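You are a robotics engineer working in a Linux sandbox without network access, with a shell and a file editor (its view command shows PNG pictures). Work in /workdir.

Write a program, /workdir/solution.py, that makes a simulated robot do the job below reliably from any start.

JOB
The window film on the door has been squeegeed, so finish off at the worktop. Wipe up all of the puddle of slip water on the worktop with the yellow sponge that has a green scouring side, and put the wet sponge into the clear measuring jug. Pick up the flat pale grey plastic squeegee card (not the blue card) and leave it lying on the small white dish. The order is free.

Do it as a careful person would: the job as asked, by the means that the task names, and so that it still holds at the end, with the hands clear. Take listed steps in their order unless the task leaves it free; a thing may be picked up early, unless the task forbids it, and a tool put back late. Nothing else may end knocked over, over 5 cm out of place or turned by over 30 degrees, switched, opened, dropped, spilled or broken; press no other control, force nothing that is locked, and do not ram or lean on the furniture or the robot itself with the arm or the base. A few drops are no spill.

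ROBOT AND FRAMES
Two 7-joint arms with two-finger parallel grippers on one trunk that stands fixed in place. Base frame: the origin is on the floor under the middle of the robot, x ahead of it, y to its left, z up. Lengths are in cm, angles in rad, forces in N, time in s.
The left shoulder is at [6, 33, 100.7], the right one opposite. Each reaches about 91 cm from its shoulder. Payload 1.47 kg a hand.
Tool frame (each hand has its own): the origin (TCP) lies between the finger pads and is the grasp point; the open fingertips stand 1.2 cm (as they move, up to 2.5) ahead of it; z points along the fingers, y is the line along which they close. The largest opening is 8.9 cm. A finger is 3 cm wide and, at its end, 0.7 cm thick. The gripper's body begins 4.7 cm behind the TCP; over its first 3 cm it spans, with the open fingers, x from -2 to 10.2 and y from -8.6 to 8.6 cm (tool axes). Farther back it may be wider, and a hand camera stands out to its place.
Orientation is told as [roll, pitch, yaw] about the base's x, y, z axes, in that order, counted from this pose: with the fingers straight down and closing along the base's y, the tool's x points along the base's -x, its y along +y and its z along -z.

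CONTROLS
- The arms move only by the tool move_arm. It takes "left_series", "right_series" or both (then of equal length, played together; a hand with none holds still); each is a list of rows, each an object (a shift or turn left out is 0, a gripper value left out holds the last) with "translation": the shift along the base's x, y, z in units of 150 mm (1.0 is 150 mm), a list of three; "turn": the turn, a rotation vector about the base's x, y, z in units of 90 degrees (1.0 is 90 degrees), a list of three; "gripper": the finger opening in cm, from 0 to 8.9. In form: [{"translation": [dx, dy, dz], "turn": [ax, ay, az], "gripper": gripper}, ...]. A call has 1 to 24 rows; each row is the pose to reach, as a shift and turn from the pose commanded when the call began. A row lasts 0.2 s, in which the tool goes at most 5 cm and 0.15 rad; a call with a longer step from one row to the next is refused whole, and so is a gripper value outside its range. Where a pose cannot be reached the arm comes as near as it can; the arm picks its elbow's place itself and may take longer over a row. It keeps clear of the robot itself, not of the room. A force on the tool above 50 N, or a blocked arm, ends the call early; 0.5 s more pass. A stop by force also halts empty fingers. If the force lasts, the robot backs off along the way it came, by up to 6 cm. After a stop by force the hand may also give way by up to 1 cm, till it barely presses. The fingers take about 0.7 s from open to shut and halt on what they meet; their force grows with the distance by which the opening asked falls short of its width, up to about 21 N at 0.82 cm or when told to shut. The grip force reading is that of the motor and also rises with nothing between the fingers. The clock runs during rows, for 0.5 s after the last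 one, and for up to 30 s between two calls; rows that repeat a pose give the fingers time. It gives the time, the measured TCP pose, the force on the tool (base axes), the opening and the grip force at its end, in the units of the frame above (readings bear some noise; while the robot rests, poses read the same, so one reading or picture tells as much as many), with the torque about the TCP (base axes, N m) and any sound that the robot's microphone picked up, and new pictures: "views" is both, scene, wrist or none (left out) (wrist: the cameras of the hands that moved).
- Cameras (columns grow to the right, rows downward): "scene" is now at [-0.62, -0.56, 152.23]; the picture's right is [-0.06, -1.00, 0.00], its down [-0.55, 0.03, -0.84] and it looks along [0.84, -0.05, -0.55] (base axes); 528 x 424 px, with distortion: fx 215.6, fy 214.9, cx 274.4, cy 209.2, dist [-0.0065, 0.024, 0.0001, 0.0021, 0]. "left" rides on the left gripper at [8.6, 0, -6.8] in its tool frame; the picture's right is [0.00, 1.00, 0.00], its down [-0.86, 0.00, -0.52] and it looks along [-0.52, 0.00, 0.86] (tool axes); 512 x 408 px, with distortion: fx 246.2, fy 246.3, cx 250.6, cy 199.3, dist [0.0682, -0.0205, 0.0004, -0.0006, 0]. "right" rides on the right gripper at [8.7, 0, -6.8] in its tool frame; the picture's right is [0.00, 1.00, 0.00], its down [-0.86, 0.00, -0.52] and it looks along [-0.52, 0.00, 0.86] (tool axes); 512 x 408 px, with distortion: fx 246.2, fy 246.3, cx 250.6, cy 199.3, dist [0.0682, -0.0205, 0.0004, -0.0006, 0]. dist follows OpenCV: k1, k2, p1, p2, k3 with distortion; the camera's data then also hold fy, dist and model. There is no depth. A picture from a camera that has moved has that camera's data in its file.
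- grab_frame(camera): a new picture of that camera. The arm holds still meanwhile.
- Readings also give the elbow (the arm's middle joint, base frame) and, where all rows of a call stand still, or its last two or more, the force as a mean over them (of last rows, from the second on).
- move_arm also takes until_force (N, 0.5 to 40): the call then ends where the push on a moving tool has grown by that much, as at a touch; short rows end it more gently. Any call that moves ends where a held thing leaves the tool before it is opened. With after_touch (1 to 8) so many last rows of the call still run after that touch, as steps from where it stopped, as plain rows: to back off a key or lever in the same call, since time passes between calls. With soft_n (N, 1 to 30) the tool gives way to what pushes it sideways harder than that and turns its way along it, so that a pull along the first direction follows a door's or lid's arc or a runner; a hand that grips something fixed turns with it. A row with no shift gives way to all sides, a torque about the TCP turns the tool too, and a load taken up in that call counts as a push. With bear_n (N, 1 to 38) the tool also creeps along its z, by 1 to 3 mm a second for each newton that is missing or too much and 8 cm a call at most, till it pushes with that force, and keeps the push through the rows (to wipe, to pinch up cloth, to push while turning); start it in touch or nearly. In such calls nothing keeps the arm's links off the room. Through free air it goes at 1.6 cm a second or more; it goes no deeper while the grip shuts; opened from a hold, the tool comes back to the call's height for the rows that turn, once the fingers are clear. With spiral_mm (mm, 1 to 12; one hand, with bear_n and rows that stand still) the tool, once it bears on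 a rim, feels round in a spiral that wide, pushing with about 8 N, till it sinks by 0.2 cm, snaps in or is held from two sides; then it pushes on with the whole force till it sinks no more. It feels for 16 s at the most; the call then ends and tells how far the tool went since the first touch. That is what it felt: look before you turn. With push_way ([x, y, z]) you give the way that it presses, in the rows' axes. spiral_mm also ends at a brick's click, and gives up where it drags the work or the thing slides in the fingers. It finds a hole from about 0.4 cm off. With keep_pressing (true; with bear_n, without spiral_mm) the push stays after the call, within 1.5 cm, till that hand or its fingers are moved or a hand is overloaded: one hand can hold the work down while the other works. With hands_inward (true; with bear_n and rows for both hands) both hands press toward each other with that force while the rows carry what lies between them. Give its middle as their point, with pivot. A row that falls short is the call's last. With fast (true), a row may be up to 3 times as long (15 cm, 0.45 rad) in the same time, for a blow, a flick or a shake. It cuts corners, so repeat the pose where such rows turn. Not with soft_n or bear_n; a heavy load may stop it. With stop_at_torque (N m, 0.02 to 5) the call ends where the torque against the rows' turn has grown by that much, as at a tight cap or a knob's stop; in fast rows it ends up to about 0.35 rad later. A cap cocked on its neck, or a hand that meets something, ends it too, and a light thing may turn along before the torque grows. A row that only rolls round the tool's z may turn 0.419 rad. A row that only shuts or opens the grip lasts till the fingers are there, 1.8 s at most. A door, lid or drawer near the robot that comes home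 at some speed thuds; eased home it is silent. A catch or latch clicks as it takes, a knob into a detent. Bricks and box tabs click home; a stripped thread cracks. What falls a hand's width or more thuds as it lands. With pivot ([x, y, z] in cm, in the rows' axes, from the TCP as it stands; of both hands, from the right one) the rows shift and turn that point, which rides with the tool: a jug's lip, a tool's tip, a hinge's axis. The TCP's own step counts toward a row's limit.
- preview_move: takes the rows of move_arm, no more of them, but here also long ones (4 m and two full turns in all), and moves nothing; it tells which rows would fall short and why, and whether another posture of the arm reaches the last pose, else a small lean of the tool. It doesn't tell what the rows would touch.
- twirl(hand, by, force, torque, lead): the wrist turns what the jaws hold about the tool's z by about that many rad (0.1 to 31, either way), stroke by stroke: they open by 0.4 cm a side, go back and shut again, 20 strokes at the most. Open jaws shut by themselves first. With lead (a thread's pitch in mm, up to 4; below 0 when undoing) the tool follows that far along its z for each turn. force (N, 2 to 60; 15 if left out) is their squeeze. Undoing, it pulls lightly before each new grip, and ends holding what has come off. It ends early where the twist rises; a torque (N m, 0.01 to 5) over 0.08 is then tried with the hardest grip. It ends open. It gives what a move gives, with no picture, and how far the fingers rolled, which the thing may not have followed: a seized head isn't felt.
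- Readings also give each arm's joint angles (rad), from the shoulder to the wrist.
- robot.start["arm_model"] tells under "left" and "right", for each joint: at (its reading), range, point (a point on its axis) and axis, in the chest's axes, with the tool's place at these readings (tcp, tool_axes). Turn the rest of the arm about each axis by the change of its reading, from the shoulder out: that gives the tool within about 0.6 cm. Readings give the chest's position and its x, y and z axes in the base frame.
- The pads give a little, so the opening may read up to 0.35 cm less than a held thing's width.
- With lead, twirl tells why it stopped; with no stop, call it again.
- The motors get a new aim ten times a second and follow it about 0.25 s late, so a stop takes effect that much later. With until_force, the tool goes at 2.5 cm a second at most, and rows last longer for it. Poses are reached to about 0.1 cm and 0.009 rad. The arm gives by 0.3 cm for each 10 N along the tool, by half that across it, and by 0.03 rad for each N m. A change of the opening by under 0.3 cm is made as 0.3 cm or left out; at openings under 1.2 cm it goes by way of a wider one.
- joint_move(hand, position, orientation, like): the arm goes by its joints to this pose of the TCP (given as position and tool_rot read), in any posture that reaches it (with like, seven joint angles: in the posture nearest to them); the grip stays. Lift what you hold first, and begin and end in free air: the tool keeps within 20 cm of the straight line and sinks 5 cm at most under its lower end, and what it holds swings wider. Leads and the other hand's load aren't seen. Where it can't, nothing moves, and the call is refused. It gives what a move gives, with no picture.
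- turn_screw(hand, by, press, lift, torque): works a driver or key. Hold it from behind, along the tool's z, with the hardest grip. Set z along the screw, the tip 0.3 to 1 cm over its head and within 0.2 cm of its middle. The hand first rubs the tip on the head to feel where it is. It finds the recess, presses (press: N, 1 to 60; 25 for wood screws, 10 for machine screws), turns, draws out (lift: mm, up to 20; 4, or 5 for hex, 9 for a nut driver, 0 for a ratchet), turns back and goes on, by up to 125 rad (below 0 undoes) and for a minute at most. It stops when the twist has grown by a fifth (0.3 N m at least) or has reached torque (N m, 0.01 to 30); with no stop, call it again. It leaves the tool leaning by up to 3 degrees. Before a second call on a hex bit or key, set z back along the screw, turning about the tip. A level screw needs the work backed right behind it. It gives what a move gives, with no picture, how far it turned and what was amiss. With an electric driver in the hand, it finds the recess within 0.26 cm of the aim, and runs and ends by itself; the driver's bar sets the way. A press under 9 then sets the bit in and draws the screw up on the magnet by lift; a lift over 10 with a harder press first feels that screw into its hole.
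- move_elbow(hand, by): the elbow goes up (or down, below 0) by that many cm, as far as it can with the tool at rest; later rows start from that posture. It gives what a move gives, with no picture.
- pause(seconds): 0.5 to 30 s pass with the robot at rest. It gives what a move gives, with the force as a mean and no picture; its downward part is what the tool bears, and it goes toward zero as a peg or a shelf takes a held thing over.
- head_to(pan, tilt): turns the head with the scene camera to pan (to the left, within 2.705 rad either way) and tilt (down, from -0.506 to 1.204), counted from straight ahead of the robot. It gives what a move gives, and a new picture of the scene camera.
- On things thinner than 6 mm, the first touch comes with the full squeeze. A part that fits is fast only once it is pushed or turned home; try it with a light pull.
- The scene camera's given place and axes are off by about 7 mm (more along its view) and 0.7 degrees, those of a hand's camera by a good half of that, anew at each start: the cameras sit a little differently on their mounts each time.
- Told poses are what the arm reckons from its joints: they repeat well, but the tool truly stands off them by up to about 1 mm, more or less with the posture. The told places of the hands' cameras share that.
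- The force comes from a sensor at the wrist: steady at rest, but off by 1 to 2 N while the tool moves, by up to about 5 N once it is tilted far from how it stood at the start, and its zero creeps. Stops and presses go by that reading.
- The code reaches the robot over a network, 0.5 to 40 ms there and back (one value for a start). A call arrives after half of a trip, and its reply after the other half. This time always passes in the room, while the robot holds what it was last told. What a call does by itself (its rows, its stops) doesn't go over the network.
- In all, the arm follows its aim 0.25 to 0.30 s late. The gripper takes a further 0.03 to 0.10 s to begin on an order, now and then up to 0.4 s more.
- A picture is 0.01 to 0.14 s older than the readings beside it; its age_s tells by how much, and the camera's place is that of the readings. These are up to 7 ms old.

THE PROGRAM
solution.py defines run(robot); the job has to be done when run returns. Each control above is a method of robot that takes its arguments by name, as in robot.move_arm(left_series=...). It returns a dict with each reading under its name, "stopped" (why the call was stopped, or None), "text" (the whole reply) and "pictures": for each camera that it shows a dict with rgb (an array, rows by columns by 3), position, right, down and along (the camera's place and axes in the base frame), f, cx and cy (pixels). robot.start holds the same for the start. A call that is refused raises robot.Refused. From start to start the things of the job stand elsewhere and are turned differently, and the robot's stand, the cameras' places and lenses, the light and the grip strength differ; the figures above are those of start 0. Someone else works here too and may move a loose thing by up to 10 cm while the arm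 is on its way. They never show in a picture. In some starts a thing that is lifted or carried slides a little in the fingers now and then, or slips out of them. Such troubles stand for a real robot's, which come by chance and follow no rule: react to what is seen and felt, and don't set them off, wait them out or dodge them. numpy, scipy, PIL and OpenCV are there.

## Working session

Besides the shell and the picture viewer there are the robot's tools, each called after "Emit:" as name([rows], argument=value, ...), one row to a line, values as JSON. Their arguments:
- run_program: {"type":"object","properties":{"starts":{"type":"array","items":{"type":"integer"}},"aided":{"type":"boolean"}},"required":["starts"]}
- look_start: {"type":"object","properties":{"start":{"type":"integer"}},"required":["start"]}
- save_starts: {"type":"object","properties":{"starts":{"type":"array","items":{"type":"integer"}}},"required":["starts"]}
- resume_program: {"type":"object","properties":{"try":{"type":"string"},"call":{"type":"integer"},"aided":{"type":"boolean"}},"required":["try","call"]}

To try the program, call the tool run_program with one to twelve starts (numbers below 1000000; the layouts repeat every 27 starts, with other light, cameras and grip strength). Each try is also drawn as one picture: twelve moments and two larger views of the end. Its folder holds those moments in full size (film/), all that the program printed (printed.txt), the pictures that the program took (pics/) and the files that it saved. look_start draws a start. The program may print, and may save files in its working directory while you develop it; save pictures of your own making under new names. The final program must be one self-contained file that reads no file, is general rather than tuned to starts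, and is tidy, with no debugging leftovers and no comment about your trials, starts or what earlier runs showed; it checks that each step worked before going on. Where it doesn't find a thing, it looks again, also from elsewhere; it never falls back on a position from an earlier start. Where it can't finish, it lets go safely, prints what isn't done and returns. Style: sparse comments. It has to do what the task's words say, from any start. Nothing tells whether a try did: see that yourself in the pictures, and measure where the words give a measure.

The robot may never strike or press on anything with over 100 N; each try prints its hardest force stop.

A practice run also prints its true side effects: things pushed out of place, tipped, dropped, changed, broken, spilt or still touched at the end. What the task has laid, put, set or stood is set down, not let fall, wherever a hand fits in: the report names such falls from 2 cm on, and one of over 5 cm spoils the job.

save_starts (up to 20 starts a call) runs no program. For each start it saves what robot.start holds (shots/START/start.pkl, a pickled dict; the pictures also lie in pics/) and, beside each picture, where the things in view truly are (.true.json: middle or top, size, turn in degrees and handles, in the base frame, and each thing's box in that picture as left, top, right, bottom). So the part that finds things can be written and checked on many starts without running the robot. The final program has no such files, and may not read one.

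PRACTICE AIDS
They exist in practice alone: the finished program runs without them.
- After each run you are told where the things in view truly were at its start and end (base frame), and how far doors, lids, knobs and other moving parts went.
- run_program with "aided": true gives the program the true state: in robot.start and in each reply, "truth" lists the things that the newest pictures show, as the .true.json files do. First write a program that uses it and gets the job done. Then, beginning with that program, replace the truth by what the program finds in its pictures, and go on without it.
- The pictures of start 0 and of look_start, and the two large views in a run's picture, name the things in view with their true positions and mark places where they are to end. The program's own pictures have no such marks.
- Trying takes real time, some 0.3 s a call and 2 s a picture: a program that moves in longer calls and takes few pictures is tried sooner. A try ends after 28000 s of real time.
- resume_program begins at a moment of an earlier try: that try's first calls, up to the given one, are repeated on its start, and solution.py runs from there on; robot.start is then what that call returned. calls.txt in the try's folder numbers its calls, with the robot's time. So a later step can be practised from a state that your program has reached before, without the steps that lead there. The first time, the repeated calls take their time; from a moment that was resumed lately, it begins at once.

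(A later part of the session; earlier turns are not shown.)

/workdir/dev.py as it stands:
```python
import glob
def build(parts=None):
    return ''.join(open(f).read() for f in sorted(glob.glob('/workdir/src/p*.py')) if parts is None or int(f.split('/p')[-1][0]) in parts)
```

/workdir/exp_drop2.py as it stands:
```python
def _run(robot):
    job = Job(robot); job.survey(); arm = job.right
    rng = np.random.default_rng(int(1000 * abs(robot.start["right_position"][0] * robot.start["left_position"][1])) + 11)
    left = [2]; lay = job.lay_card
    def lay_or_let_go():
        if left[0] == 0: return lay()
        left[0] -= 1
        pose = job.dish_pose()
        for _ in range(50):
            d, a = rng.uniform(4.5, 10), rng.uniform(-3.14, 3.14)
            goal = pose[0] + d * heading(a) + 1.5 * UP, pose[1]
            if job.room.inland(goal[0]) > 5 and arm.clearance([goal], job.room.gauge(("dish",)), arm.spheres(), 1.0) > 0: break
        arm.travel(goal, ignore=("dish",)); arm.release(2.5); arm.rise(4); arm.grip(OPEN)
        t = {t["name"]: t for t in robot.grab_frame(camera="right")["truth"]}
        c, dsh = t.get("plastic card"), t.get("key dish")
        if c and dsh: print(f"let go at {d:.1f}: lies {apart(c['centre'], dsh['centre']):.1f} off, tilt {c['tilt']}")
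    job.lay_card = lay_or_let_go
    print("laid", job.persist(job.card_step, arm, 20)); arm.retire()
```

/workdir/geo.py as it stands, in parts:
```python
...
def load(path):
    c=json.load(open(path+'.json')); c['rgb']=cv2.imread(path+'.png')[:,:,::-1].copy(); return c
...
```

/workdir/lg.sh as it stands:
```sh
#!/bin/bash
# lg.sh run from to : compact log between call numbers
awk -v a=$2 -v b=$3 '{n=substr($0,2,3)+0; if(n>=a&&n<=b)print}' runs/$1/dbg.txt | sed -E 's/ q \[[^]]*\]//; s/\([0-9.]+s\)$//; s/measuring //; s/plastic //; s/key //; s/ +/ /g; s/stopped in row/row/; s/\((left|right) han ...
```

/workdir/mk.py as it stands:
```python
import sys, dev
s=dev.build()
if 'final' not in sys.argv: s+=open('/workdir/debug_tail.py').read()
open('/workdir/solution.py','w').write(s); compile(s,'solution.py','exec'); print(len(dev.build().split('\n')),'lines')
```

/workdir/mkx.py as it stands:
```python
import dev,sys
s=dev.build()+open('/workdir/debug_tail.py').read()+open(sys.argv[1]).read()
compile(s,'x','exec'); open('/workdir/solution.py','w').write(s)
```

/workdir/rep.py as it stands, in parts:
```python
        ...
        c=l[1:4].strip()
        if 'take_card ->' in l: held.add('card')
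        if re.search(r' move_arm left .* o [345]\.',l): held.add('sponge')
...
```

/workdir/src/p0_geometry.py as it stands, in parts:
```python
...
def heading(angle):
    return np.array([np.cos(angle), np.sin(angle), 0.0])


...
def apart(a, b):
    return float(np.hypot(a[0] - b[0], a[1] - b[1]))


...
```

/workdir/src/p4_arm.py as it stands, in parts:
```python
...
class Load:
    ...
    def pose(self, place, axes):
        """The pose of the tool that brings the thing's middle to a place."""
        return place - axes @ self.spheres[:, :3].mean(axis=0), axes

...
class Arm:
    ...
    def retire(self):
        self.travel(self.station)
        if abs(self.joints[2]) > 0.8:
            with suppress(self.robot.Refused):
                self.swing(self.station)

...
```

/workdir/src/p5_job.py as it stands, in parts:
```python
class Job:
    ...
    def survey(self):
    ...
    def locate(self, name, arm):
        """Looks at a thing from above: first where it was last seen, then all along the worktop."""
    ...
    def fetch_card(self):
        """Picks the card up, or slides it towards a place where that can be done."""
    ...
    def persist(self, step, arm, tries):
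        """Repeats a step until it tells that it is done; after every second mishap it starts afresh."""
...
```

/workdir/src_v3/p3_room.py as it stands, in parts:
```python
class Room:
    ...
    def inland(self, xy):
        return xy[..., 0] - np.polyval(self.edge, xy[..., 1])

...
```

```bash
cd /workdir && ./lg.sh 030_start32 30 37 | grep -E "^[0-9]+ right" | cut -c1-80; ./lg.sh 030_start33 22 29 | grep -E "^[0-9]+ right" | cut -c1-80; python3 mk.py
```

```text
30 right 10 [71.64, -43.52, 98.22] F [0.0, 0.0, -0.2] o 8.89 0.1 
31 right 3 [71.65, -43.55, 98.23] F [-0.3, -0.1, 0.0] o 0.0 22.1 
32 right 23 [71.63, -43.59, 94.07] F [-0.3, -0.1, 0.6] o 0.0 22.2 row 23 : touch
33 right 20 [72.48, -40.82, 94.05] F [-0.9, -1.5, 4.1] o 0.0 22.3 
34 right 6 [72.39, -40.71, 97.7] F [-0.2, -0.2, -0.1] o 0.0 22.6 
35 right 3 [72.39, -40.71, 97.69] F [-0.2, -0.3, -0.1] o 8.89 0.1 
36 right 11 [62.42, -41.5, 118.17] F [0.1, -0.4, -0.2] o 8.89 0.1 
22 right 10 [66.4, -14.88, 98.29] F [0.5, -0.2, 0.0] o 8.88 0.1 
23 right 3 [66.39, -14.91, 98.28] F [0.2, -0.2, 0.1] o 0.0 19.5 
24 right 23 [66.42, -14.87, 95.77] F [0.2, 0.0, -0.2] o 0.0 19.0 row 16 : touch
25 right 20 [65.65, -12.02, 94.14] F [0.9, -0.8, 3.7] o 0.0 19.6 
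26 right 6 [65.58, -12.0, 97.87] F [0.5, 0.0, -0.1] o 0.0 19.6 
27 right 3 [65.58, -12.01, 97.87] F [0.6, -0.2, 0.0] o 8.88 0.0 
28 right 11 [57.23, -17.18, 118.25] F [0.1, -0.8, -0.3] o 8.88 0.2 
1207 lines
```

Emit:
run_program(starts=[58,66,71,82,86,87,88,89,90,91,92,93], aided=true)

```text
start 58: the program ran to its end; ended at 166 s after 78 calls; force stops 0; side effects: none; picture: runs/031_start58/film.png
truly, at the start (base frame, cm): sponge middle [68.4, 15.8, 92.6]; measuring jug middle [71.6, 46.1, 98.2], turned -17.0 degrees; plastic card middle [57.2, -17.7, 91.3], turned 126.0 degrees; key dish middle [72.0, -43.4, 92.2], turned -79.0 degrees
truly, at the end (base frame, cm): sponge middle [69.7, 46.7, 96.1]; measuring jug middle [71.6, 46.1, 98.2], turned -18.0 degrees; plastic card middle [71.7, -43.3, 93.7], turned 126.0 degrees; key dish middle [72.0, -43.4, 92.2], turned -79.0 degrees
truly, parts that move: tool drawer slides from 0 (shut) to 420 (open) mm: 0 at the start, 0 to 0 on the way, 0 at the end; sprayer trigger turns from 0 (shut) to 22 (open) degrees: -0 at the start, -0 to -0 on the way, -0 at the end; tape drawer slides from 0 (shut) to 420 (open) mm: 0 at the start, 0 to 0 on the way, 0 at the end
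Done.

start 66: the program ran to its end; ended at 144 s after 68 calls; force stops 0; side effects: none; picture: runs/031_start66/film.png
truly, at the start (base frame, cm): sponge middle [54.8, 8.4, 92.6]; measuring jug middle [74.4, 23.3, 98.2], turned 114.0 degrees; plastic card middle [53.4, -2.2, 91.3], turned 12.0 degrees; key dish middle [57.6, -20.0, 92.2], turned 24.0 degrees
truly, at the end (base frame, cm): sponge middle [74.7, 22.4, 96.1]; measuring jug middle [74.4, 23.3, 98.2], turned 114.0 degrees; plastic card middle [57.3, -19.7, 93.7], turned 12.0 degrees; key dish middle [57.6, -20.0, 92.2], turned 24.0 degrees; sprayer trigger middle [82.2, 47.1, 111.5], turned to -0.0 degrees (shut 0.0, open 22.0); spray head middle [84.8, 48.1, 104.2], turned 20.0 degrees
truly, parts that move: sprayer trigger turns from 0 (shut) to 22 (open) degrees: -0 at the start, -0 to -0 on the way, -0 at the end; tool drawer slides from 0 (shut) to 420 (open) mm: 0 at the start, 0 to 0 on the way, 0 at the end; tape drawer slides from 0 (shut) to 420 (open) mm: 0 at the start, 0 to 0 on the way, 0 at the end
Done.

start 71: the program ran to its end; ended at 167 s after 78 calls; force stops 0; side effects: none; picture: runs/031_start71/film.png
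truly, at the start (base frame, cm): sponge middle [58.6, 23.9, 92.6]; measuring jug middle [77.3, 23.8, 98.2], turned 146.0 degrees; plastic card middle [66.2, -20.9, 91.3], turned -127.0 degrees; key dish middle [57.7, -40.0, 92.2], turned 84.0 degrees; shelf lamp dimmer middle [50.4, 83.9, 115.2], turned to 0.0 degrees (shut 0.0, open 270.0); porch lamp dimmer middle [54.0, 83.9, 115.2], turned to 0.0 degrees (shut 0.0, open 270.0)
truly, at the end (base frame, cm): sponge middle [78.6, 23.3, 96.1]; measuring jug middle [77.3, 23.8, 98.2], turned 146.0 degrees; plastic card middle [57.9, -40.3, 93.7], turned -128.0 degrees; key dish middle [57.7, -40.0, 92.2], turned 84.0 degrees; sprayer trigger middle [87.2, 46.7, 111.5], turned to -0.0 degrees (shut 0.0, open 22.0)
truly, parts that move: shelf lamp dimmer turns from 0 (shut) to 270 (open) degrees: 0 at the start, 0 to 0 on the way, 0 at the end; porch lamp dimmer turns from 0 (shut) to 270 (open) degrees: 0 at the start, 0 to 0 on the way, 0 at the end; sprayer trigger turns from 0 (shut) to 22 (open) degrees: -0 at the start, -0 to -0 on the way, -0 at the end; tool drawer slides from 0 (shut) to 420 (open) mm: 0 at the start, 0 to 0 on the way, 0 at the end; tape drawer slides from 0 (shut) to 420 (open) mm: 0 at the start, 0 to 0 on the way, 0 at the end; glass cleaner trigger turns from 0 (shut) to 20 (open) degrees: -0 at the start, -0 to -0 on the way, -0 at the end
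Done.

start 82: the program ran to its end; ended at 166 s after 77 calls; force stops 0; side effects: none; picture: runs/031_start82/film.png
truly, at the start (base frame, cm): sponge middle [73.9, 13.2, 92.6]; measuring jug middle [67.3, 34.2, 98.2], turned 29.0 degrees; plastic card middle [69.2, -25.1, 91.3], turned 164.0 degrees; key dish middle [61.4, -42.0, 92.2], turned -23.0 degrees; porch lamp dimmer middle [54.0, 83.9, 115.2], turned to 0.0 degrees (shut 0.0, open 270.0)
truly, at the end (base frame, cm): sponge middle [65.5, 33.8, 96.1]; measuring jug middle [67.3, 34.2, 98.2], turned 29.0 degrees; plastic card middle [61.4, -41.6, 93.7], turned 164.0 degrees; key dish middle [61.4, -42.0, 92.2], turned -23.0 degrees; sprayer trigger middle [83.5, 43.6, 111.5], turned to -0.0 degrees (shut 0.0, open 22.0); spray head middle [86.1, 44.6, 104.2], turned 20.0 degrees
truly, parts that move: porch lamp dimmer turns from 0 (shut) to 270 (open) degrees: 0 at the start, 0 to 0 on the way, 0 at the end; sprayer trigger turns from 0 (shut) to 22 (open) degrees: -0 at the start, -0 to -0 on the way, -0 at the end; tool drawer slides from 0 (shut) to 420 (open) mm: 0 at the start, 0 to 0 on the way, 0 at the end; tape drawer slides from 0 (shut) to 420 (open) mm: 0 at the start, 0 to 0 on the way, 0 at the end
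Done.

start 86: the program ran to its end; ended at 193 s after 92 calls; force stops 0; side effects: none; picture: runs/031_start86/film.png
truly, at the start (base frame, cm): sponge middle [55.6, 9.8, 92.6]; measuring jug middle [59.6, 33.3, 98.2], turned -76.0 degrees; plastic card middle [57.9, -36.7, 91.3], turned -120.0 degrees; key dish middle [69.3, -54.0, 92.2], turned -164.0 degrees
truly, at the end (base frame, cm): sponge middle [58.5, 34.9, 96.1]; measuring jug middle [59.4, 33.4, 98.2], turned -72.0 degrees; plastic card middle [69.3, -54.2, 93.7], turned -134.0 degrees; key dish middle [69.3, -54.0, 92.2], turned -164.0 degrees; sprayer trigger middle [86.5, 38.6, 111.5], turned to -0.0 degrees (shut 0.0, open 22.0); spray head middle [89.1, 39.6, 104.2], turned 20.0 degrees
truly, parts that move: sprayer trigger turns from 0 (shut) to 22 (open) degrees: -0 at the start, -0 to -0 on the way, -0 at the end; tool drawer slides from 0 (shut) to 420 (open) mm: 0 at the start, 0 to 0 on the way, 0 at the end; tape drawer slides from 0 (shut) to 420 (open) mm: 0 at the start, 0 to 0 on the way, 0 at the end
Trying again: the held thing slipped out.
Done.

start 87: the program ran to its end; ended at 167 s after 77 calls; force stops 0; side effects: none; picture: runs/031_start87/film.png
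truly, at the start (base frame, cm): sponge middle [69.6, 9.4, 92.6]; measuring jug middle [81.3, 46.7, 98.2], turned -104.0 degrees; plastic card middle [60.6, -36.9, 91.3], turned 171.0 degrees; key dish middle [68.5, -23.0, 92.2], turned -45.0 degrees
truly, at the end (base frame, cm): sponge middle [81.5, 48.3, 96.1]; measuring jug middle [81.3, 46.7, 98.2], turned -104.0 degrees; plastic card middle [68.2, -23.1, 93.7], turned 171.0 degrees; key dish middle [68.5, -23.0, 92.2], turned -45.0 degrees
truly, parts that move: tool drawer slides from 0 (shut) to 420 (open) mm: 0 at the start, 0 to 0 on the way, 0 at the end; tape drawer slides from 0 (shut) to 420 (open) mm: 0 at the start, 0 to 0 on the way, 0 at the end; sprayer trigger turns from 0 (shut) to 22 (open) degrees: -0 at the start, -0 to -0 on the way, -0 at the end
Done.

start 88: the program ran to its end; ended at 171 s after 80 calls; force stops 0; side effects: none; picture: runs/031_start88/film.png
truly, at the start (base frame, cm): sponge middle [56.8, 24.1, 92.6]; measuring jug middle [62.9, 47.2, 98.2], turned -143.0 degrees; plastic card middle [65.4, -17.2, 91.3], turned -108.0 degrees; key dish middle [64.7, -30.3, 92.2], turned -91.0 degrees
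truly, at the end (base frame, cm): sponge middle [63.6, 48.5, 96.1]; measuring jug middle [63.0, 47.3, 98.2], turned -142.0 degrees; plastic card middle [64.3, -30.4, 93.7], turned -108.0 degrees; key dish middle [64.7, -30.3, 92.2], turned -91.0 degrees
truly, parts that move: tool drawer slides from 0 (shut) to 420 (open) mm: 0 at the start, 0 to 0 on the way, 0 at the end; tape drawer slides from 0 (shut) to 420 (open) mm: 0 at the start, 0 to 0 on the way, 0 at the end; sprayer trigger turns from 0 (shut) to 22 (open) degrees: -0 at the start, -0 to -0 on the way, -0 at the end; glass cleaner trigger turns from 0 (shut) to 20 (open) degrees: -0 at the start, -0 to -0 on the way, -0 at the end
Done.

start 89: the program ran to its end; ended at 145 s after 65 calls; force stops 0; side effects: none; picture: runs/031_start89/film.png
truly, at the start (base frame, cm): sponge middle [78.2, 29.2, 92.6]; measuring jug middle [59.7, 39.5, 98.2], turned 46.0 degrees; plastic card middle [54.7, -19.0, 91.3], turned 127.0 degrees; key dish middle [63.5, -45.5, 92.2], turned 60.0 degrees
truly, at the end (base frame, cm): sponge middle [58.3, 38.9, 96.1]; measuring jug middle [59.7, 39.5, 98.2], turned 45.0 degrees; plastic card middle [63.8, -45.0, 93.7], turned 127.0 degrees; key dish middle [63.5, -45.5, 92.2], turned 60.0 degrees
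truly, parts that move: sprayer trigger turns from 0 (shut) to 22 (open) degrees: -0 at the start, -0 to -0 on the way, -0 at the end; tool drawer slides from 0 (shut) to 420 (open) mm: 0 at the start, 0 to 0 on the way, 0 at the end; tape drawer slides from 0 (shut) to 420 (open) mm: 0 at the start, 0 to 0 on the way, 0 at the end
Done.

start 90: the program ran to its end; ended at 172 s after 81 calls; force stops 0; side effects: none; picture: runs/031_start90/film.png
truly, at the start (base frame, cm): sponge middle [52.5, 2.5, 92.6]; measuring jug middle [65.6, 18.5, 98.2], turned -103.0 degrees; plastic card middle [68.4, -15.9, 91.3], turned 139.0 degrees; key dish middle [66.0, -30.4, 92.2], turned 66.0 degrees
truly, at the end (base frame, cm): sponge middle [65.5, 20.0, 96.1]; measuring jug middle [65.6, 18.5, 98.2], turned -103.0 degrees; plastic card middle [65.8, -30.3, 93.7], turned 138.0 degrees; key dish middle [66.0, -30.4, 92.2], turned 66.0 degrees; sprayer trigger middle [78.6, 43.6, 111.5], turned to -0.0 degrees (shut 0.0, open 22.0); spray head middle [81.2, 44.6, 104.2], turned 20.0 degrees
truly, parts that move: sprayer trigger turns from 0 (shut) to 22 (open) degrees: -0 at the start, -0 to -0 on the way, -0 at the end; tool drawer slides from 0 (shut) to 420 (open) mm: 0 at the start, 0 to 0 on the way, 0 at the end; tape drawer slides from 0 (shut) to 420 (open) mm: 0 at the start, 0 to 0 on the way, 0 at the end
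Done.

start 91: the program ran to its end; ended at 167 s after 78 calls; force stops 0; side effects: none; picture: runs/031_start91/film.png
truly, at the start (base frame, cm): sponge middle [53.6, 5.4, 92.6]; measuring jug middle [59.7, 32.6, 98.2], turned -31.0 degrees; plastic card middle [57.5, -30.4, 91.3], turned -28.0 degrees; key dish middle [61.1, -46.7, 92.2], turned -5.0 degrees
truly, at the end (base frame, cm): sponge middle [57.6, 33.8, 96.1]; measuring jug middle [59.6, 32.6, 98.2], turned -31.0 degrees; plastic card middle [61.2, -46.4, 93.7], turned -29.0 degrees; key dish middle [61.1, -46.7, 92.2], turned -5.0 degrees; sprayer trigger middle [86.2, 43.6, 111.5], turned to -0.0 degrees (shut 0.0, open 22.0)
truly, parts that move: sprayer trigger turns from 0 (shut) to 22 (open) degrees: -0 at the start, -0 to -0 on the way, -0 at the end; tool drawer slides from 0 (shut) to 420 (open) mm: 0 at the start, 0 to 0 on the way, 0 at the end; tape drawer slides from 0 (shut) to 420 (open) mm: 0 at the start, 0 to 0 on the way, 0 at the end
Done.

start 92: the program ran to its end; ended at 168 s after 77 calls; force stops 0; side effects: none; picture: runs/031_start92/film.png
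truly, at the start (base frame, cm): sponge middle [60.6, 15.6, 92.6]; measuring jug middle [58.8, 41.4, 98.2], turned -23.0 degrees; plastic card middle [68.6, -35.8, 91.3], turned 13.0 degrees; key dish middle [67.7, -49.9, 92.2], turned 17.0 degrees
truly, at the end (base frame, cm): sponge middle [56.9, 42.3, 96.1]; measuring jug middle [58.8, 41.5, 98.2], turned -23.0 degrees; plastic card middle [67.4, -49.7, 93.7], turned 13.0 degrees; key dish middle [67.7, -49.9, 92.2], turned 17.0 degrees; sprayer trigger middle [78.8, 43.6, 111.5], turned to -0.0 degrees (shut 0.0, open 22.0); spray head middle [81.4, 44.6, 104.2], turned 20.0 degrees
truly, parts that move: sprayer trigger turns from 0 (shut) to 22 (open) degrees: -0 at the start, -0 to -0 on the way, -0 at the end; tool drawer slides from 0 (shut) to 420 (open) mm: 0 at the start, 0 to 0 on the way, 0 at the end; tape drawer slides from 0 (shut) to 420 (open) mm: 0 at the start, 0 to 0 on the way, 0 at the end
Done.

start 93: the program ran to its end; ended at 143 s after 68 calls; force stops 0; side effects: none; picture: runs/031_start93/film.png
truly, at the start (base frame, cm): sponge middle [54.8, 8.4, 92.6]; measuring jug middle [74.4, 23.3, 98.2], turned 114.0 degrees; plastic card middle [53.4, -2.2, 91.3], turned 12.0 degrees; key dish middle [57.6, -20.0, 92.2], turned 24.0 degrees
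truly, at the end (base frame, cm): sponge middle [74.5, 22.3, 96.1]; measuring jug middle [74.4, 23.3, 98.2], turned 114.0 degrees; plastic card middle [57.4, -20.3, 93.7], turned 11.0 degrees; key dish middle [57.6, -20.0, 92.2], turned 24.0 degrees; sprayer trigger middle [82.2, 47.1, 111.5], turned to -0.0 degrees (shut 0.0, open 22.0); spray head middle [84.8, 48.1, 104.2], turned 20.0 degrees
truly, parts that move: sprayer trigger turns from 0 (shut) to 22 (open) degrees: -0 at the start, -0 to -0 on the way, -0 at the end; tool drawer slides from 0 (shut) to 420 (open) mm: 0 at the start, 0 to 0 on the way, 0 at the end; tape drawer slides from 0 (shut) to 420 (open) mm: 0 at the start, 0 to 0 on the way, 0 at the end
Done.
```

```bash
cd /workdir && python3 rep.py 031 10 | cut -c1-220; cat wiped.py; python3 wiped.py 031
```

```text
58 Done. [ 78  165.7] fetch1 wipe1 elb0 J3=0.3 | 16:card moved 29.9
66 Done. [ 68  144.0] fetch0 wipe1 elb3 J3=1.2 | 16:card moved 17.8
71 Done. [ 78  166.8] fetch1 wipe1 elb2 J3=1.1 | 16:card moved 20.8
82 Done. [ 77  166.1] fetch1 wipe1 elb0 J3=0.3 | 16:card moved 18.9
86 Done. [ 92  192.5] fetch1 wipe1 elb1 J3=1.2 | 15:!the held thing slipped out; 20:card moved 8.2; 30:card moved 13.0
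87 Done. [ 77  167.4] fetch1 wipe1 elb0 J3=0.2 | 16:card moved 15.7
88 Done. [ 80  170.8] fetch1 wipe1 elb2 J3=1.3 | 16:card moved 13.3
89 Done. [ 65  144.6] fetch0 wipe1 elb1 J3=0.5 | 16:card moved 28.0
90 Done. [ 81  171.7] fetch1 wipe1 elb3 J3=2.8 | 16:card moved 14.8
91 Done. [ 78  166.9] fetch1 wipe1 elb1 J3=1.2 | 16:card moved 16.4
92 Done. [ 77  168.2] fetch1 wipe1 elb0 J3=0.7 | 16:card moved 13.5
93 Done. [ 68  142.8] fetch0 wipe1 elb3 J3=1.2 | 16:card moved 17.9
import sys,glob,re,os,cv2,numpy as np,geo,dev
S={}; exec(dev.build(),S); globals().update({k:v for k,v in S.items() if not k.startswith('__')})
# before / after maps of the paleness round the puddle; works from the pictures alone
tiles=[]
patch=Patch((52,-17),(82,13),0.17)
for d in sorted(glob.glob(f'runs/{sys.argv[1]}_start*'),key=lambda s:int(s.split('start')[1])):
    R=[f[:-4] for f in sorted(glob.glob(d+'/pics/*_right.png'))]
    low=[f for f in R if 119<geo.load(f)['position'][2]<124 and abs(geo.load(f)['position'][1]+18)<9]
    row=[]
    for f in (R[1],low[-1] if low else R[-1]):
        p=View(geo.load(f)).plan(patch)[...,0]; p=np.nan_to_num(p-np.nanmedian(p),nan=-1)
        row.append(np.clip(p*400+100,0,255).astype(np.uint8)[::-1,::-1])
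    t=cv2.cvtColor(np.hstack(row),cv2.COLOR_GRAY2BGR); cv2.putText(t,d.split('start')[1],(3,14),0,0.5,(0,255,255),1); tiles.append(np.pad(t,((2,2),(3,3),(0,0))))
while len(tiles)%4: tiles.append(tiles[0]*0)
cv2.imwrite('view/a.png',np.vstack([np.hstack(tiles[i:i+4]) for i in range(0,len(tiles),4)]))
```

View /workdir/view/a.png

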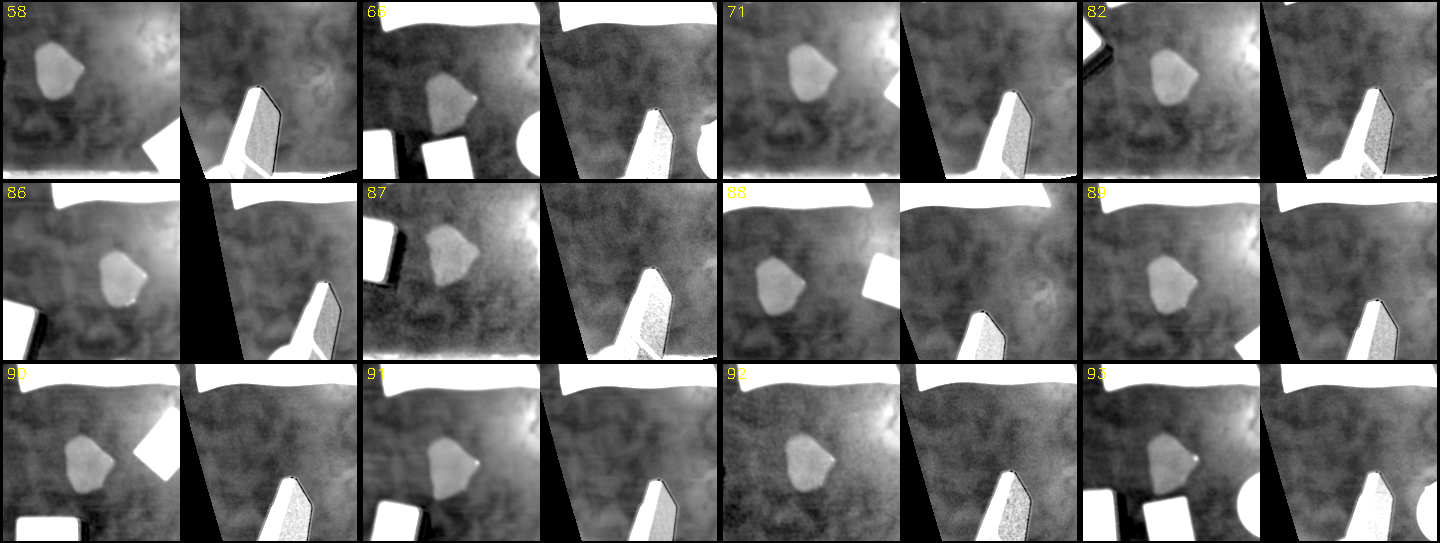

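```bash
cd /workdir && cp -r src src_v4 && sed -i "s/if 'take_card ->' in l/if ' take_card ' in l/" rep.py && cat > exp_moved.py <<'E'

def _run(robot):
    job = Job(robot); job.survey(); arm = job.right
    rng = np.random.default_rng(int(1000 * abs(robot.start["right_position"][0] * robot.start["left_position"][1])) + 3)
    lay, aside, notes = job.lay_card, job.lay_aside, []
    def fooled():
        job.lay_card = lay
        dish = job.things["dish"]
        for _ in range(99):
            shift = rng.uniform(3, 10) * heading(rng.uniform(-3.14, 3.14))
            xy = dish.xy + shift[:2]
            if job.room.inland(xy) > 6 and apart(xy, arm.chain.shoulder) < 68 and xy[0] < 73: break
        notes.append(f"off {np.round(-shift @ arm.pose[1], 0)[:2]}")
        job.things["dish"] = replace(dish, xy=xy)
        lay()
    def noted(a):
        notes.append("aside"); aside(a)
    job.lay_aside = noted
    for k in range(4):
        job.lay_card = fooled
        notes.append(f"laid {job.persist(job.card_step, arm, 20)};")
        if k < 3:
            def away():
                if arm.load is None:
                    job.locate("card", arm); job.fetch_card()
                if arm.load is not None:
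                    arm.load.thing.xy = home; aside(arm); return True
            home = job.things["dish"].xy + [-3, 16]
            job.persist(away, arm, 6)
    print(*notes); arm.retire()
E
python3 mkx.py exp_moved.py
```

```text
(no output)
```

Emit:
run_program(starts=[28,29,32,37], aided=true)

```text
start 28: the program ran to its end; ended at 243 s after 134 calls; force stops 0; side effects: sponge was laid on the spill, not wiped over it; picture: runs/032_start28/film.png
truly, at the start (base frame, cm): sponge middle [73.9, 13.2, 92.6]; measuring jug middle [67.3, 34.2, 98.2], turned 29.0 degrees; plastic card middle [69.2, -25.1, 91.3], turned 164.0 degrees; key dish middle [61.4, -42.0, 92.2], turned -23.0 degrees
truly, at the end (base frame, cm): sponge middle [73.9, 13.2, 92.6]; measuring jug middle [67.3, 34.2, 98.2], turned 29.0 degrees; plastic card middle [61.2, -42.2, 93.7], turned 162.0 degrees; key dish middle [61.4, -42.0, 92.2], turned -23.0 degrees; sprayer trigger middle [83.5, 43.6, 111.5], turned to -0.0 degrees (shut 0.0, open 22.0); spray head middle [86.1, 44.6, 104.2], turned 20.0 degrees
truly, parts that move: sprayer trigger turns from 0 (shut) to 22 (open) degrees: -0 at the start, -0 to -0 on the way, -0 at the end; tool drawer slides from 0 (shut) to 420 (open) mm: 0 at the start, 0 to 0 on the way, 0 at the end; tape drawer slides from 0 (shut) to 420 (open) mm: 0 at the start, 0 to 0 on the way, 0 at the end
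off [3. 9.] laid True; off [-3.  1.] laid True; off [-2.  3.] laid True; off [-2. -3.] laid True;

start 29: the program ran to its end; ended at 342 s after 185 calls; force stops 0; side effects: sponge was laid on the spill, not wiped over it; picture: runs/032_start29/film.png
truly, at the start (base frame, cm): sponge middle [64.5, 15.9, 92.6]; measuring jug middle [68.3, 40.5, 98.2], turned 156.0 degrees; plastic card middle [60.4, -17.6, 91.3], turned -177.0 degrees; key dish middle [63.0, -37.3, 92.2], turned -101.0 degrees
truly, at the end (base frame, cm): sponge middle [64.5, 15.9, 92.6]; measuring jug middle [68.3, 40.5, 98.2], turned 156.0 degrees; plastic card middle [60.1, -44.0, 93.7], turned 156.0 degrees; key dish middle [60.2, -43.5, 92.2], turned -102.0 degrees
truly, parts that move: tool drawer slides from 0 (shut) to 420 (open) mm: 0 at the start, 0 to 0 on the way, 0 at the end; tape drawer slides from 0 (shut) to 420 (open) mm: 0 at the start, 0 to 0 on the way, 0 at the end
Trying again: the held thing slipped out.
Trying again: the held thing slipped out.
Trying again: the held thing slipped out.
Trying again: the held thing slipped out.
Trying again: the held thing slipped out.
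off [-4.  2.] laid True; off [-3. -5.] laid True; off [2. 9.] laid True; off [-6. -1.] laid True;

start 32: the program ran to its end; ended at 256 s after 134 calls; force stops 0; side effects: sponge was laid on the spill, not wiped over it; picture: runs/032_start32/film.png
truly, at the start (base frame, cm): sponge middle [55.6, 9.8, 92.6]; measuring jug middle [59.6, 33.3, 98.2], turned -76.0 degrees; plastic card middle [57.9, -36.7, 91.3], turned -120.0 degrees; key dish middle [69.3, -54.0, 92.2], turned -164.0 degrees
truly, at the end (base frame, cm): sponge middle [55.6, 9.8, 92.6]; measuring jug middle [59.6, 33.3, 98.2], turned -76.0 degrees; plastic card middle [69.2, -54.2, 93.7], turned -122.0 degrees; key dish middle [69.3, -54.0, 92.2], turned -164.0 degrees; sprayer trigger middle [86.5, 38.6, 111.5], turned to -0.0 degrees (shut 0.0, open 22.0); spray head middle [89.1, 39.6, 104.2], turned 20.0 degrees
truly, parts that move: sprayer trigger turns from 0 (shut) to 22 (open) degrees: -0 at the start, -0 to -0 on the way, -0 at the end; tool drawer slides from 0 (shut) to 420 (open) mm: 0 at the start, 0 to 0 on the way, 0 at the end
off [-1.  4.] laid True; off [ 5. -2.] laid True; off [-1.  7.] laid True; off [1. 5.] laid True;

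start 37: the program ran to its end; ended at 246 s after 134 calls; force stops 0; side effects: sponge was laid on the spill, not wiped over it; picture: runs/032_start37/film.png
truly, at the start (base frame, cm): sponge middle [53.6, 5.4, 92.6]; measuring jug middle [59.7, 32.6, 98.2], turned -31.0 degrees; plastic card middle [57.5, -30.4, 91.3], turned -28.0 degrees; key dish middle [61.1, -46.7, 92.2], turned -5.0 degrees
truly, at the end (base frame, cm): sponge middle [53.6, 5.4, 92.6]; measuring jug middle [59.7, 32.6, 98.2], turned -31.0 degrees; plastic card middle [61.0, -46.5, 93.7], turned -33.0 degrees; key dish middle [61.1, -46.7, 92.2], turned -5.0 degrees; sprayer trigger middle [86.2, 43.6, 111.5], turned to -0.0 degrees (shut 0.0, open 22.0)
truly, parts that move: sprayer trigger turns from 0 (shut) to 22 (open) degrees: -0 at the start, -0 to -0 on the way, -0 at the end; tool drawer slides from 0 (shut) to 420 (open) mm: 0 at the start, 0 to 0 on the way, 0 at the end
off [-3. -4.] laid True; off [-1. -3.] laid True; off [-7.  3.] laid True; off [-3. -6.] laid True;
```

```bash
cd /workdir && python3 mk.py final && wc -l solution.py && cat mk.py mkx.py && cat src/p0_geometry.py src/p1_view.py
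```

```text
1207 lines
1206 solution.py
import sys, dev
s=dev.build()
if 'final' not in sys.argv: s+=open('/workdir/debug_tail.py').read()
open('/workdir/solution.py','w').write(s); compile(s,'solution.py','exec'); print(len(dev.build().split('\n')),'lines')
import dev,sys
s=dev.build()+open('/workdir/debug_tail.py').read()+open(sys.argv[1]).read()
compile(s,'x','exec'); open('/workdir/solution.py','w').write(s)
"""Lay the grey card on the dish, wipe up the puddle and put the sponge into the jug.

Lengths are in cm and angles in rad, in the robot's base frame.
"""
import copy
from contextlib import suppress
from dataclasses import dataclass, replace
from itertools import product

import cv2
import numpy as np
from scipy import ndimage, spatial, stats
from scipy.spatial.transform import Rotation

TOP = 91.0
CARD_SIZE, RIB_OFFSET, CARD_HOVER = (10.0, 7.2, 0.3), 1.0, 1.5
DISH_RADIUS, DISH_HEIGHT = 5.5, 2.4
SPONGE_SIZE = (9.0, 6.0, 3.2)
JUG_RIM, JUG_FOOT, JUG_HEIGHT, JUG_HANDLE = 6.0, 4.9, 14.5, 10.2

UP = np.array([0.0, 0.0, 1.0])
FINGERS_DOWN = np.diag([-1.0, 1.0, -1.0])
LENS = np.array([8.6, 0.0, -6.8])
OPEN = 8.9
# The wiping hand lies back and points off to the left, since a straight wrist would flip over.
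WIPING_LEAN, WIPING_SWING = 0.91, 0.8


class Trouble(Exception):
    """A step did not work out; it may be tried again."""


def heading(angle):
    return np.array([np.cos(angle), np.sin(angle), 0.0])


def bearing(vector):
    return np.arctan2(vector[1], vector[0])


def wrap(angle, period=2 * np.pi):
    return (angle + period / 2) % period - period / 2


def at(xy, height=0.0):
    return np.array([xy[0], xy[1], TOP + height])


def apart(a, b):
    return float(np.hypot(a[0] - b[0], a[1] - b[1]))


def turned(vector):
    return Rotation.from_rotvec(vector).as_matrix()


def turn_between(start, end):
    return Rotation.from_matrix(end @ start.T).as_rotvec()


def box(size, spacing=1.0):
    """Points that fill a box around the origin."""
    sides = [np.linspace(-side / 2, side / 2, int(np.ceil(side / spacing)) + 1) for side in size]
    return np.stack(np.meshgrid(*sides), -1).reshape(-1, 3)


def balls(points, radius):
    return np.column_stack([points, np.full(len(points), radius)])


def posture(yaw, lean=0.0, towards=0.0):
    """Tool axes: the hand turned by yaw, then its fingers tipped by lean to point towards a bearing."""
    return turned(lean * heading(towards - np.pi / 2)) @ turned(yaw * UP) @ FINGERS_DOWN


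def split_posture(axes):
    """The yaw of the tool and the rotation vector that tips it."""
    hinge = np.cross(-UP, axes[:, 2])
    sine = np.linalg.norm(hinge)
    tip = hinge * np.arctan2(sine, -axes[2, 2]) / max(sine, 1e-9)
    return bearing(-(turned(-tip) @ axes)[:, 0]), tip


def fingertip(opening):
    """How far the fingertips stand ahead of the grasp point."""
    return float(np.interp(opening, [3.0, 4.5, 6.0, 7.5, OPEN], [2.5, 2.36, 2.15, 1.74, 1.2]))


def hand_shape(opening):
    """Spheres (x, y, z, radius in the tool frame) that cover fingers, linkage, body, camera and wrist."""
    half, tip = opening / 2, fingertip(opening)
    linkage = np.linspace([half + 0.9, tip - 4.9], [5.2 + 0.28 * opening, -5.4], 4)
    side = [[x, half + 0.35, z, 0.45] for x in (-1, 0, 1) for z in np.linspace(tip - 0.45, tip - 4, 4)]
    side += [[x, y, z, 0.9] for x in (-0.9, 0.9) for y, z in linkage]
    side += [[0, 4.6, -7.0, 2.0], [0, 1.7, -6.7, 2.0], [8.7, 0.8, -8.1, 2.3]]
    side += [[0, 1.4, z, 3.8] for z in (-10.5, -13.5, -16.5)]
    middle = [[5.3, 0, -9.5, 1.8], [-4.4, 0, -9.3, 1.9], [-4.4, 0, -11.3, 1.9], [0, 0, -20, 4.5], [0, 0, -25, 5.0]]
    return np.vstack([side, np.array(side) * [1, -1, 1, 1], middle])


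def placed(spheres, pose):
    return np.column_stack([pose[0] + spheres[:, :3] @ pose[1].T, spheres[:, 3]])


def raised(pose, height):
    return pose[0] + height * UP, pose[1]


class Chain:
    """Kinematics of one arm."""

    def __init__(self, start, hand):
        model = start["arm_model"][hand]
        chest = np.array(start["chest axes"], float).T
        origin = np.array(start["chest position"], float)
        self.zero = np.array(model["at"])
        self.low, self.high = np.array(model["range"]).T
        self.points = np.array(model["point"]) @ chest.T + origin
        axes = np.array(model["axis"]) @ chest.T
        self.axes = axes / np.linalg.norm(axes, axis=1)[:, None]
        self.tcp = chest @ np.array(model["tcp"]) + origin
        self.tool = Rotation.from_matrix(chest @ np.array(model["tool_axes"]).T).as_matrix()
        self.shoulder = self.points[0]

    def forward(self, joints):
        frame, shift = np.eye(3), np.zeros(3)
        points, axes = [], []
        for point, axis, turn in zip(self.points, self.axes, turned(self.axes * (joints - self.zero)[:, None])):
            points.append(frame @ point + shift)
            axes.append(frame @ axis)
            shift = shift + frame @ (point - turn @ point)
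            frame = frame @ turn
        return frame @ self.tcp + shift, frame @ self.tool, np.array(points), np.array(axes)

    def solve(self, place, axes):
        """The joint angles for a pose with the elbow up, or None."""
        joints = np.array([bearing(place - self.shoulder) * self.axes[0, 2], 0.4, 0, 1.7, 0, 1.2, 0.0])
        _, now, _, hinges = self.forward(joints)
        joints[6] = np.clip(wrap(split_posture(axes)[0] - split_posture(now)[0]) * hinges[6, 2], -2.9, 2.9)
        return self.track(joints, place, axes, pull=np.array([0, 0, 2, 0, 0.5, 0, 0]), spare=0.15)

    def track(self, joints, place, axes, pull=np.zeros(7), spare=0.05):
        """The nearest joint angles for a pose, which is how the arm follows a path; None if there are none."""
        low, high = self.low + spare, self.high - spare
        low[3] = 0.45 + spare * 4 / 3
        for _ in range(40):
            tcp, now, points, hinges = self.forward(joints)
            error = np.r_[place - tcp, 30 * turn_between(now, axes)]
            slope = np.vstack([np.cross(hinges, tcp - points).T, 30 * hinges.T, np.diag(pull)])
            step = np.linalg.solve(slope.T @ slope + np.eye(7), slope.T @ np.r_[error, -pull * joints])
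            if np.abs(step).max() < 0.005:
                break
            joints = np.clip(joints + step * min(1.0, 0.4 / np.abs(step).max()), low, high)
        return joints if np.linalg.norm(error) < 0.3 else None

    def sway(self, joints):
        """How far the elbow stands out of the upright plane through shoulder and wrist."""
        elbow, wrist = self.forward(joints)[2][[3, 5]] - self.shoulder
        return abs(elbow @ heading(bearing(wrist) + np.pi / 2))

    def forearm(self, joints):
        points = self.forward(joints)[2]
        return balls(np.linspace(points[3], points[5], 8), 6.0)


class Patch:
    """A level grid of places over the worktop, of which the allowed ones are searched."""

    def __init__(self, low, high, step):
        sides = [np.arange(a, b + step / 2, step) for a, b in zip(low, high)]
        self.step = step
        self.xy = np.stack(np.meshgrid(*sides, indexing="ij"), -1)
        self.allowed = np.ones(self.xy.shape[:2], bool)

    @classmethod
    def around(cls, xy, reach, step, margin=0.0):
        patch = cls(xy - reach - margin, xy + reach + margin, step)
        patch.allowed = np.linalg.norm(patch.xy - xy, axis=-1) <= reach
        return patch

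    def lifted(self, height):
        return np.dstack([self.xy, np.full(self.xy.shape[:2], TOP + height)])

    def best(self, scores):
        index = np.unravel_index(np.where(self.allowed, scores, -1).argmax(), scores.shape)
        return self.xy[index], float(scores[index])


class View:
    """A picture whose colours are told against the wood: how pale, how green and how light."""

    def __init__(self, picture):
        self.origin = np.array(picture["position"], float)
        self.axes = np.array([picture[key] for key in ("right", "down", "along")], float)
        self.focus = picture["f"], picture.get("fy", picture["f"])
        self.middle = picture["cx"], picture["cy"]
        self.distortion = picture.get("dist", [0.0] * 5)
        logs = np.log(cv2.GaussianBlur(np.asarray(picture["rgb"], np.float32), (0, 0), 0.7) + 5)
        shown = self.sample(logs, Patch((52, -70), (95, 65), 1.0).lifted(0)).reshape(-1, 3)
        shown = shown[np.isfinite(shown[:, 0])]
        if len(shown) < 50:
            shown = logs.reshape(-1, 3)
        warmth = shown[:, 0] - shown[:, 2]
        wood = np.median(shown[np.abs(warmth - np.percentile(warmth, 70)) < 0.2], axis=0)
        red, green, blue = np.moveaxis(logs - wood, -1, 0)
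        self.tones = np.dstack([blue - red, green - 0.58 * red - 0.42 * blue, green])

    def project(self, places):
        x, y, z = np.moveaxis((places - self.origin) @ self.axes.T, -1, 0)
        x, y = x / np.maximum(z, 0.01), y / np.maximum(z, 0.01)
        k1, k2, p1, p2, k3 = self.distortion
        r2 = np.minimum(x * x + y * y, 3.0)
        gain = 1 + r2 * (k1 + r2 * (k2 + r2 * k3))
        column = self.focus[0] * (x * gain + 2 * p1 * x * y + p2 * (r2 + 2 * x * x)) + self.middle[0]
        row = self.focus[1] * (y * gain + 2 * p2 * x * y + p1 * (r2 + 2 * y * y)) + self.middle[1]
        return [np.where(r2 < 3.0, value, -9).astype(np.float32) for value in (column, row)]

    def sample(self, image, places):
        """The image's values at a two-dimensional array of places; NaN outside the picture."""
        return cv2.remap(image, *self.project(places), cv2.INTER_LINEAR, borderValue=[np.nan] * 4)

    def plan(self, patch, height=0.0):
        return self.sample(self.tones, patch.lifted(height))

    def without(self, spheres):
        """The same view with what lies behind these spheres (x, y, z, radius) left blank."""
        mask = np.zeros(self.tones.shape[:2], np.uint8)
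        depths = (spheres[:, :3] - self.origin) @ self.axes[2]
        for column, row, radius, depth in zip(*self.project(spheres[:, :3]), spheres[:, 3], depths):
            if depth > 2 * radius and column != -9:
                cv2.circle(mask, (round(column), round(row)), round(1.2 * self.focus[0] * radius / depth), 1, -1)
        view = copy.copy(self)
        view.tones = np.where(mask[..., None], np.nan, self.tones).astype(np.float32)
        return view

    def mount_error(self, place, axes):
        """How far the hand's camera sits off its told place (camera axes), judged by the open fingers."""
        def outline(grow):
            inner, outer = OPEN / 2 - grow, OPEN / 2 + 0.65 + grow
            corners = [[-1.4, inner, -2], [-1.4, inner, 1.1], [1.4, inner, 1.1 + grow],
                       [1.4, outer, 1.1 + grow], [1.4, outer, -1]]
            line = np.vstack([np.linspace(a, b, 8)[1:-1] for a, b in zip(corners, corners[1:])])
            return place + np.vstack([line, line * [1, -1, 1]]) @ axes.T

        error = np.zeros(3)
        for step, spread in ((0.18, 0.14), (0.03, 0.07)):
            trials = error + np.mgrid[-8:9, -8:9, -8:9].reshape(3, -1).T * step
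            beside, on = (self.sample(self.tones, outline(g) - trials[:, None])[..., 2] for g in (spread, -spread))
            contrast = np.tanh(np.nan_to_num(beside - on)).mean(axis=1)
            error = trials[contrast.argmax()]
        return self.axes @ error if contrast.max() > 0.2 else np.zeros(3)
```

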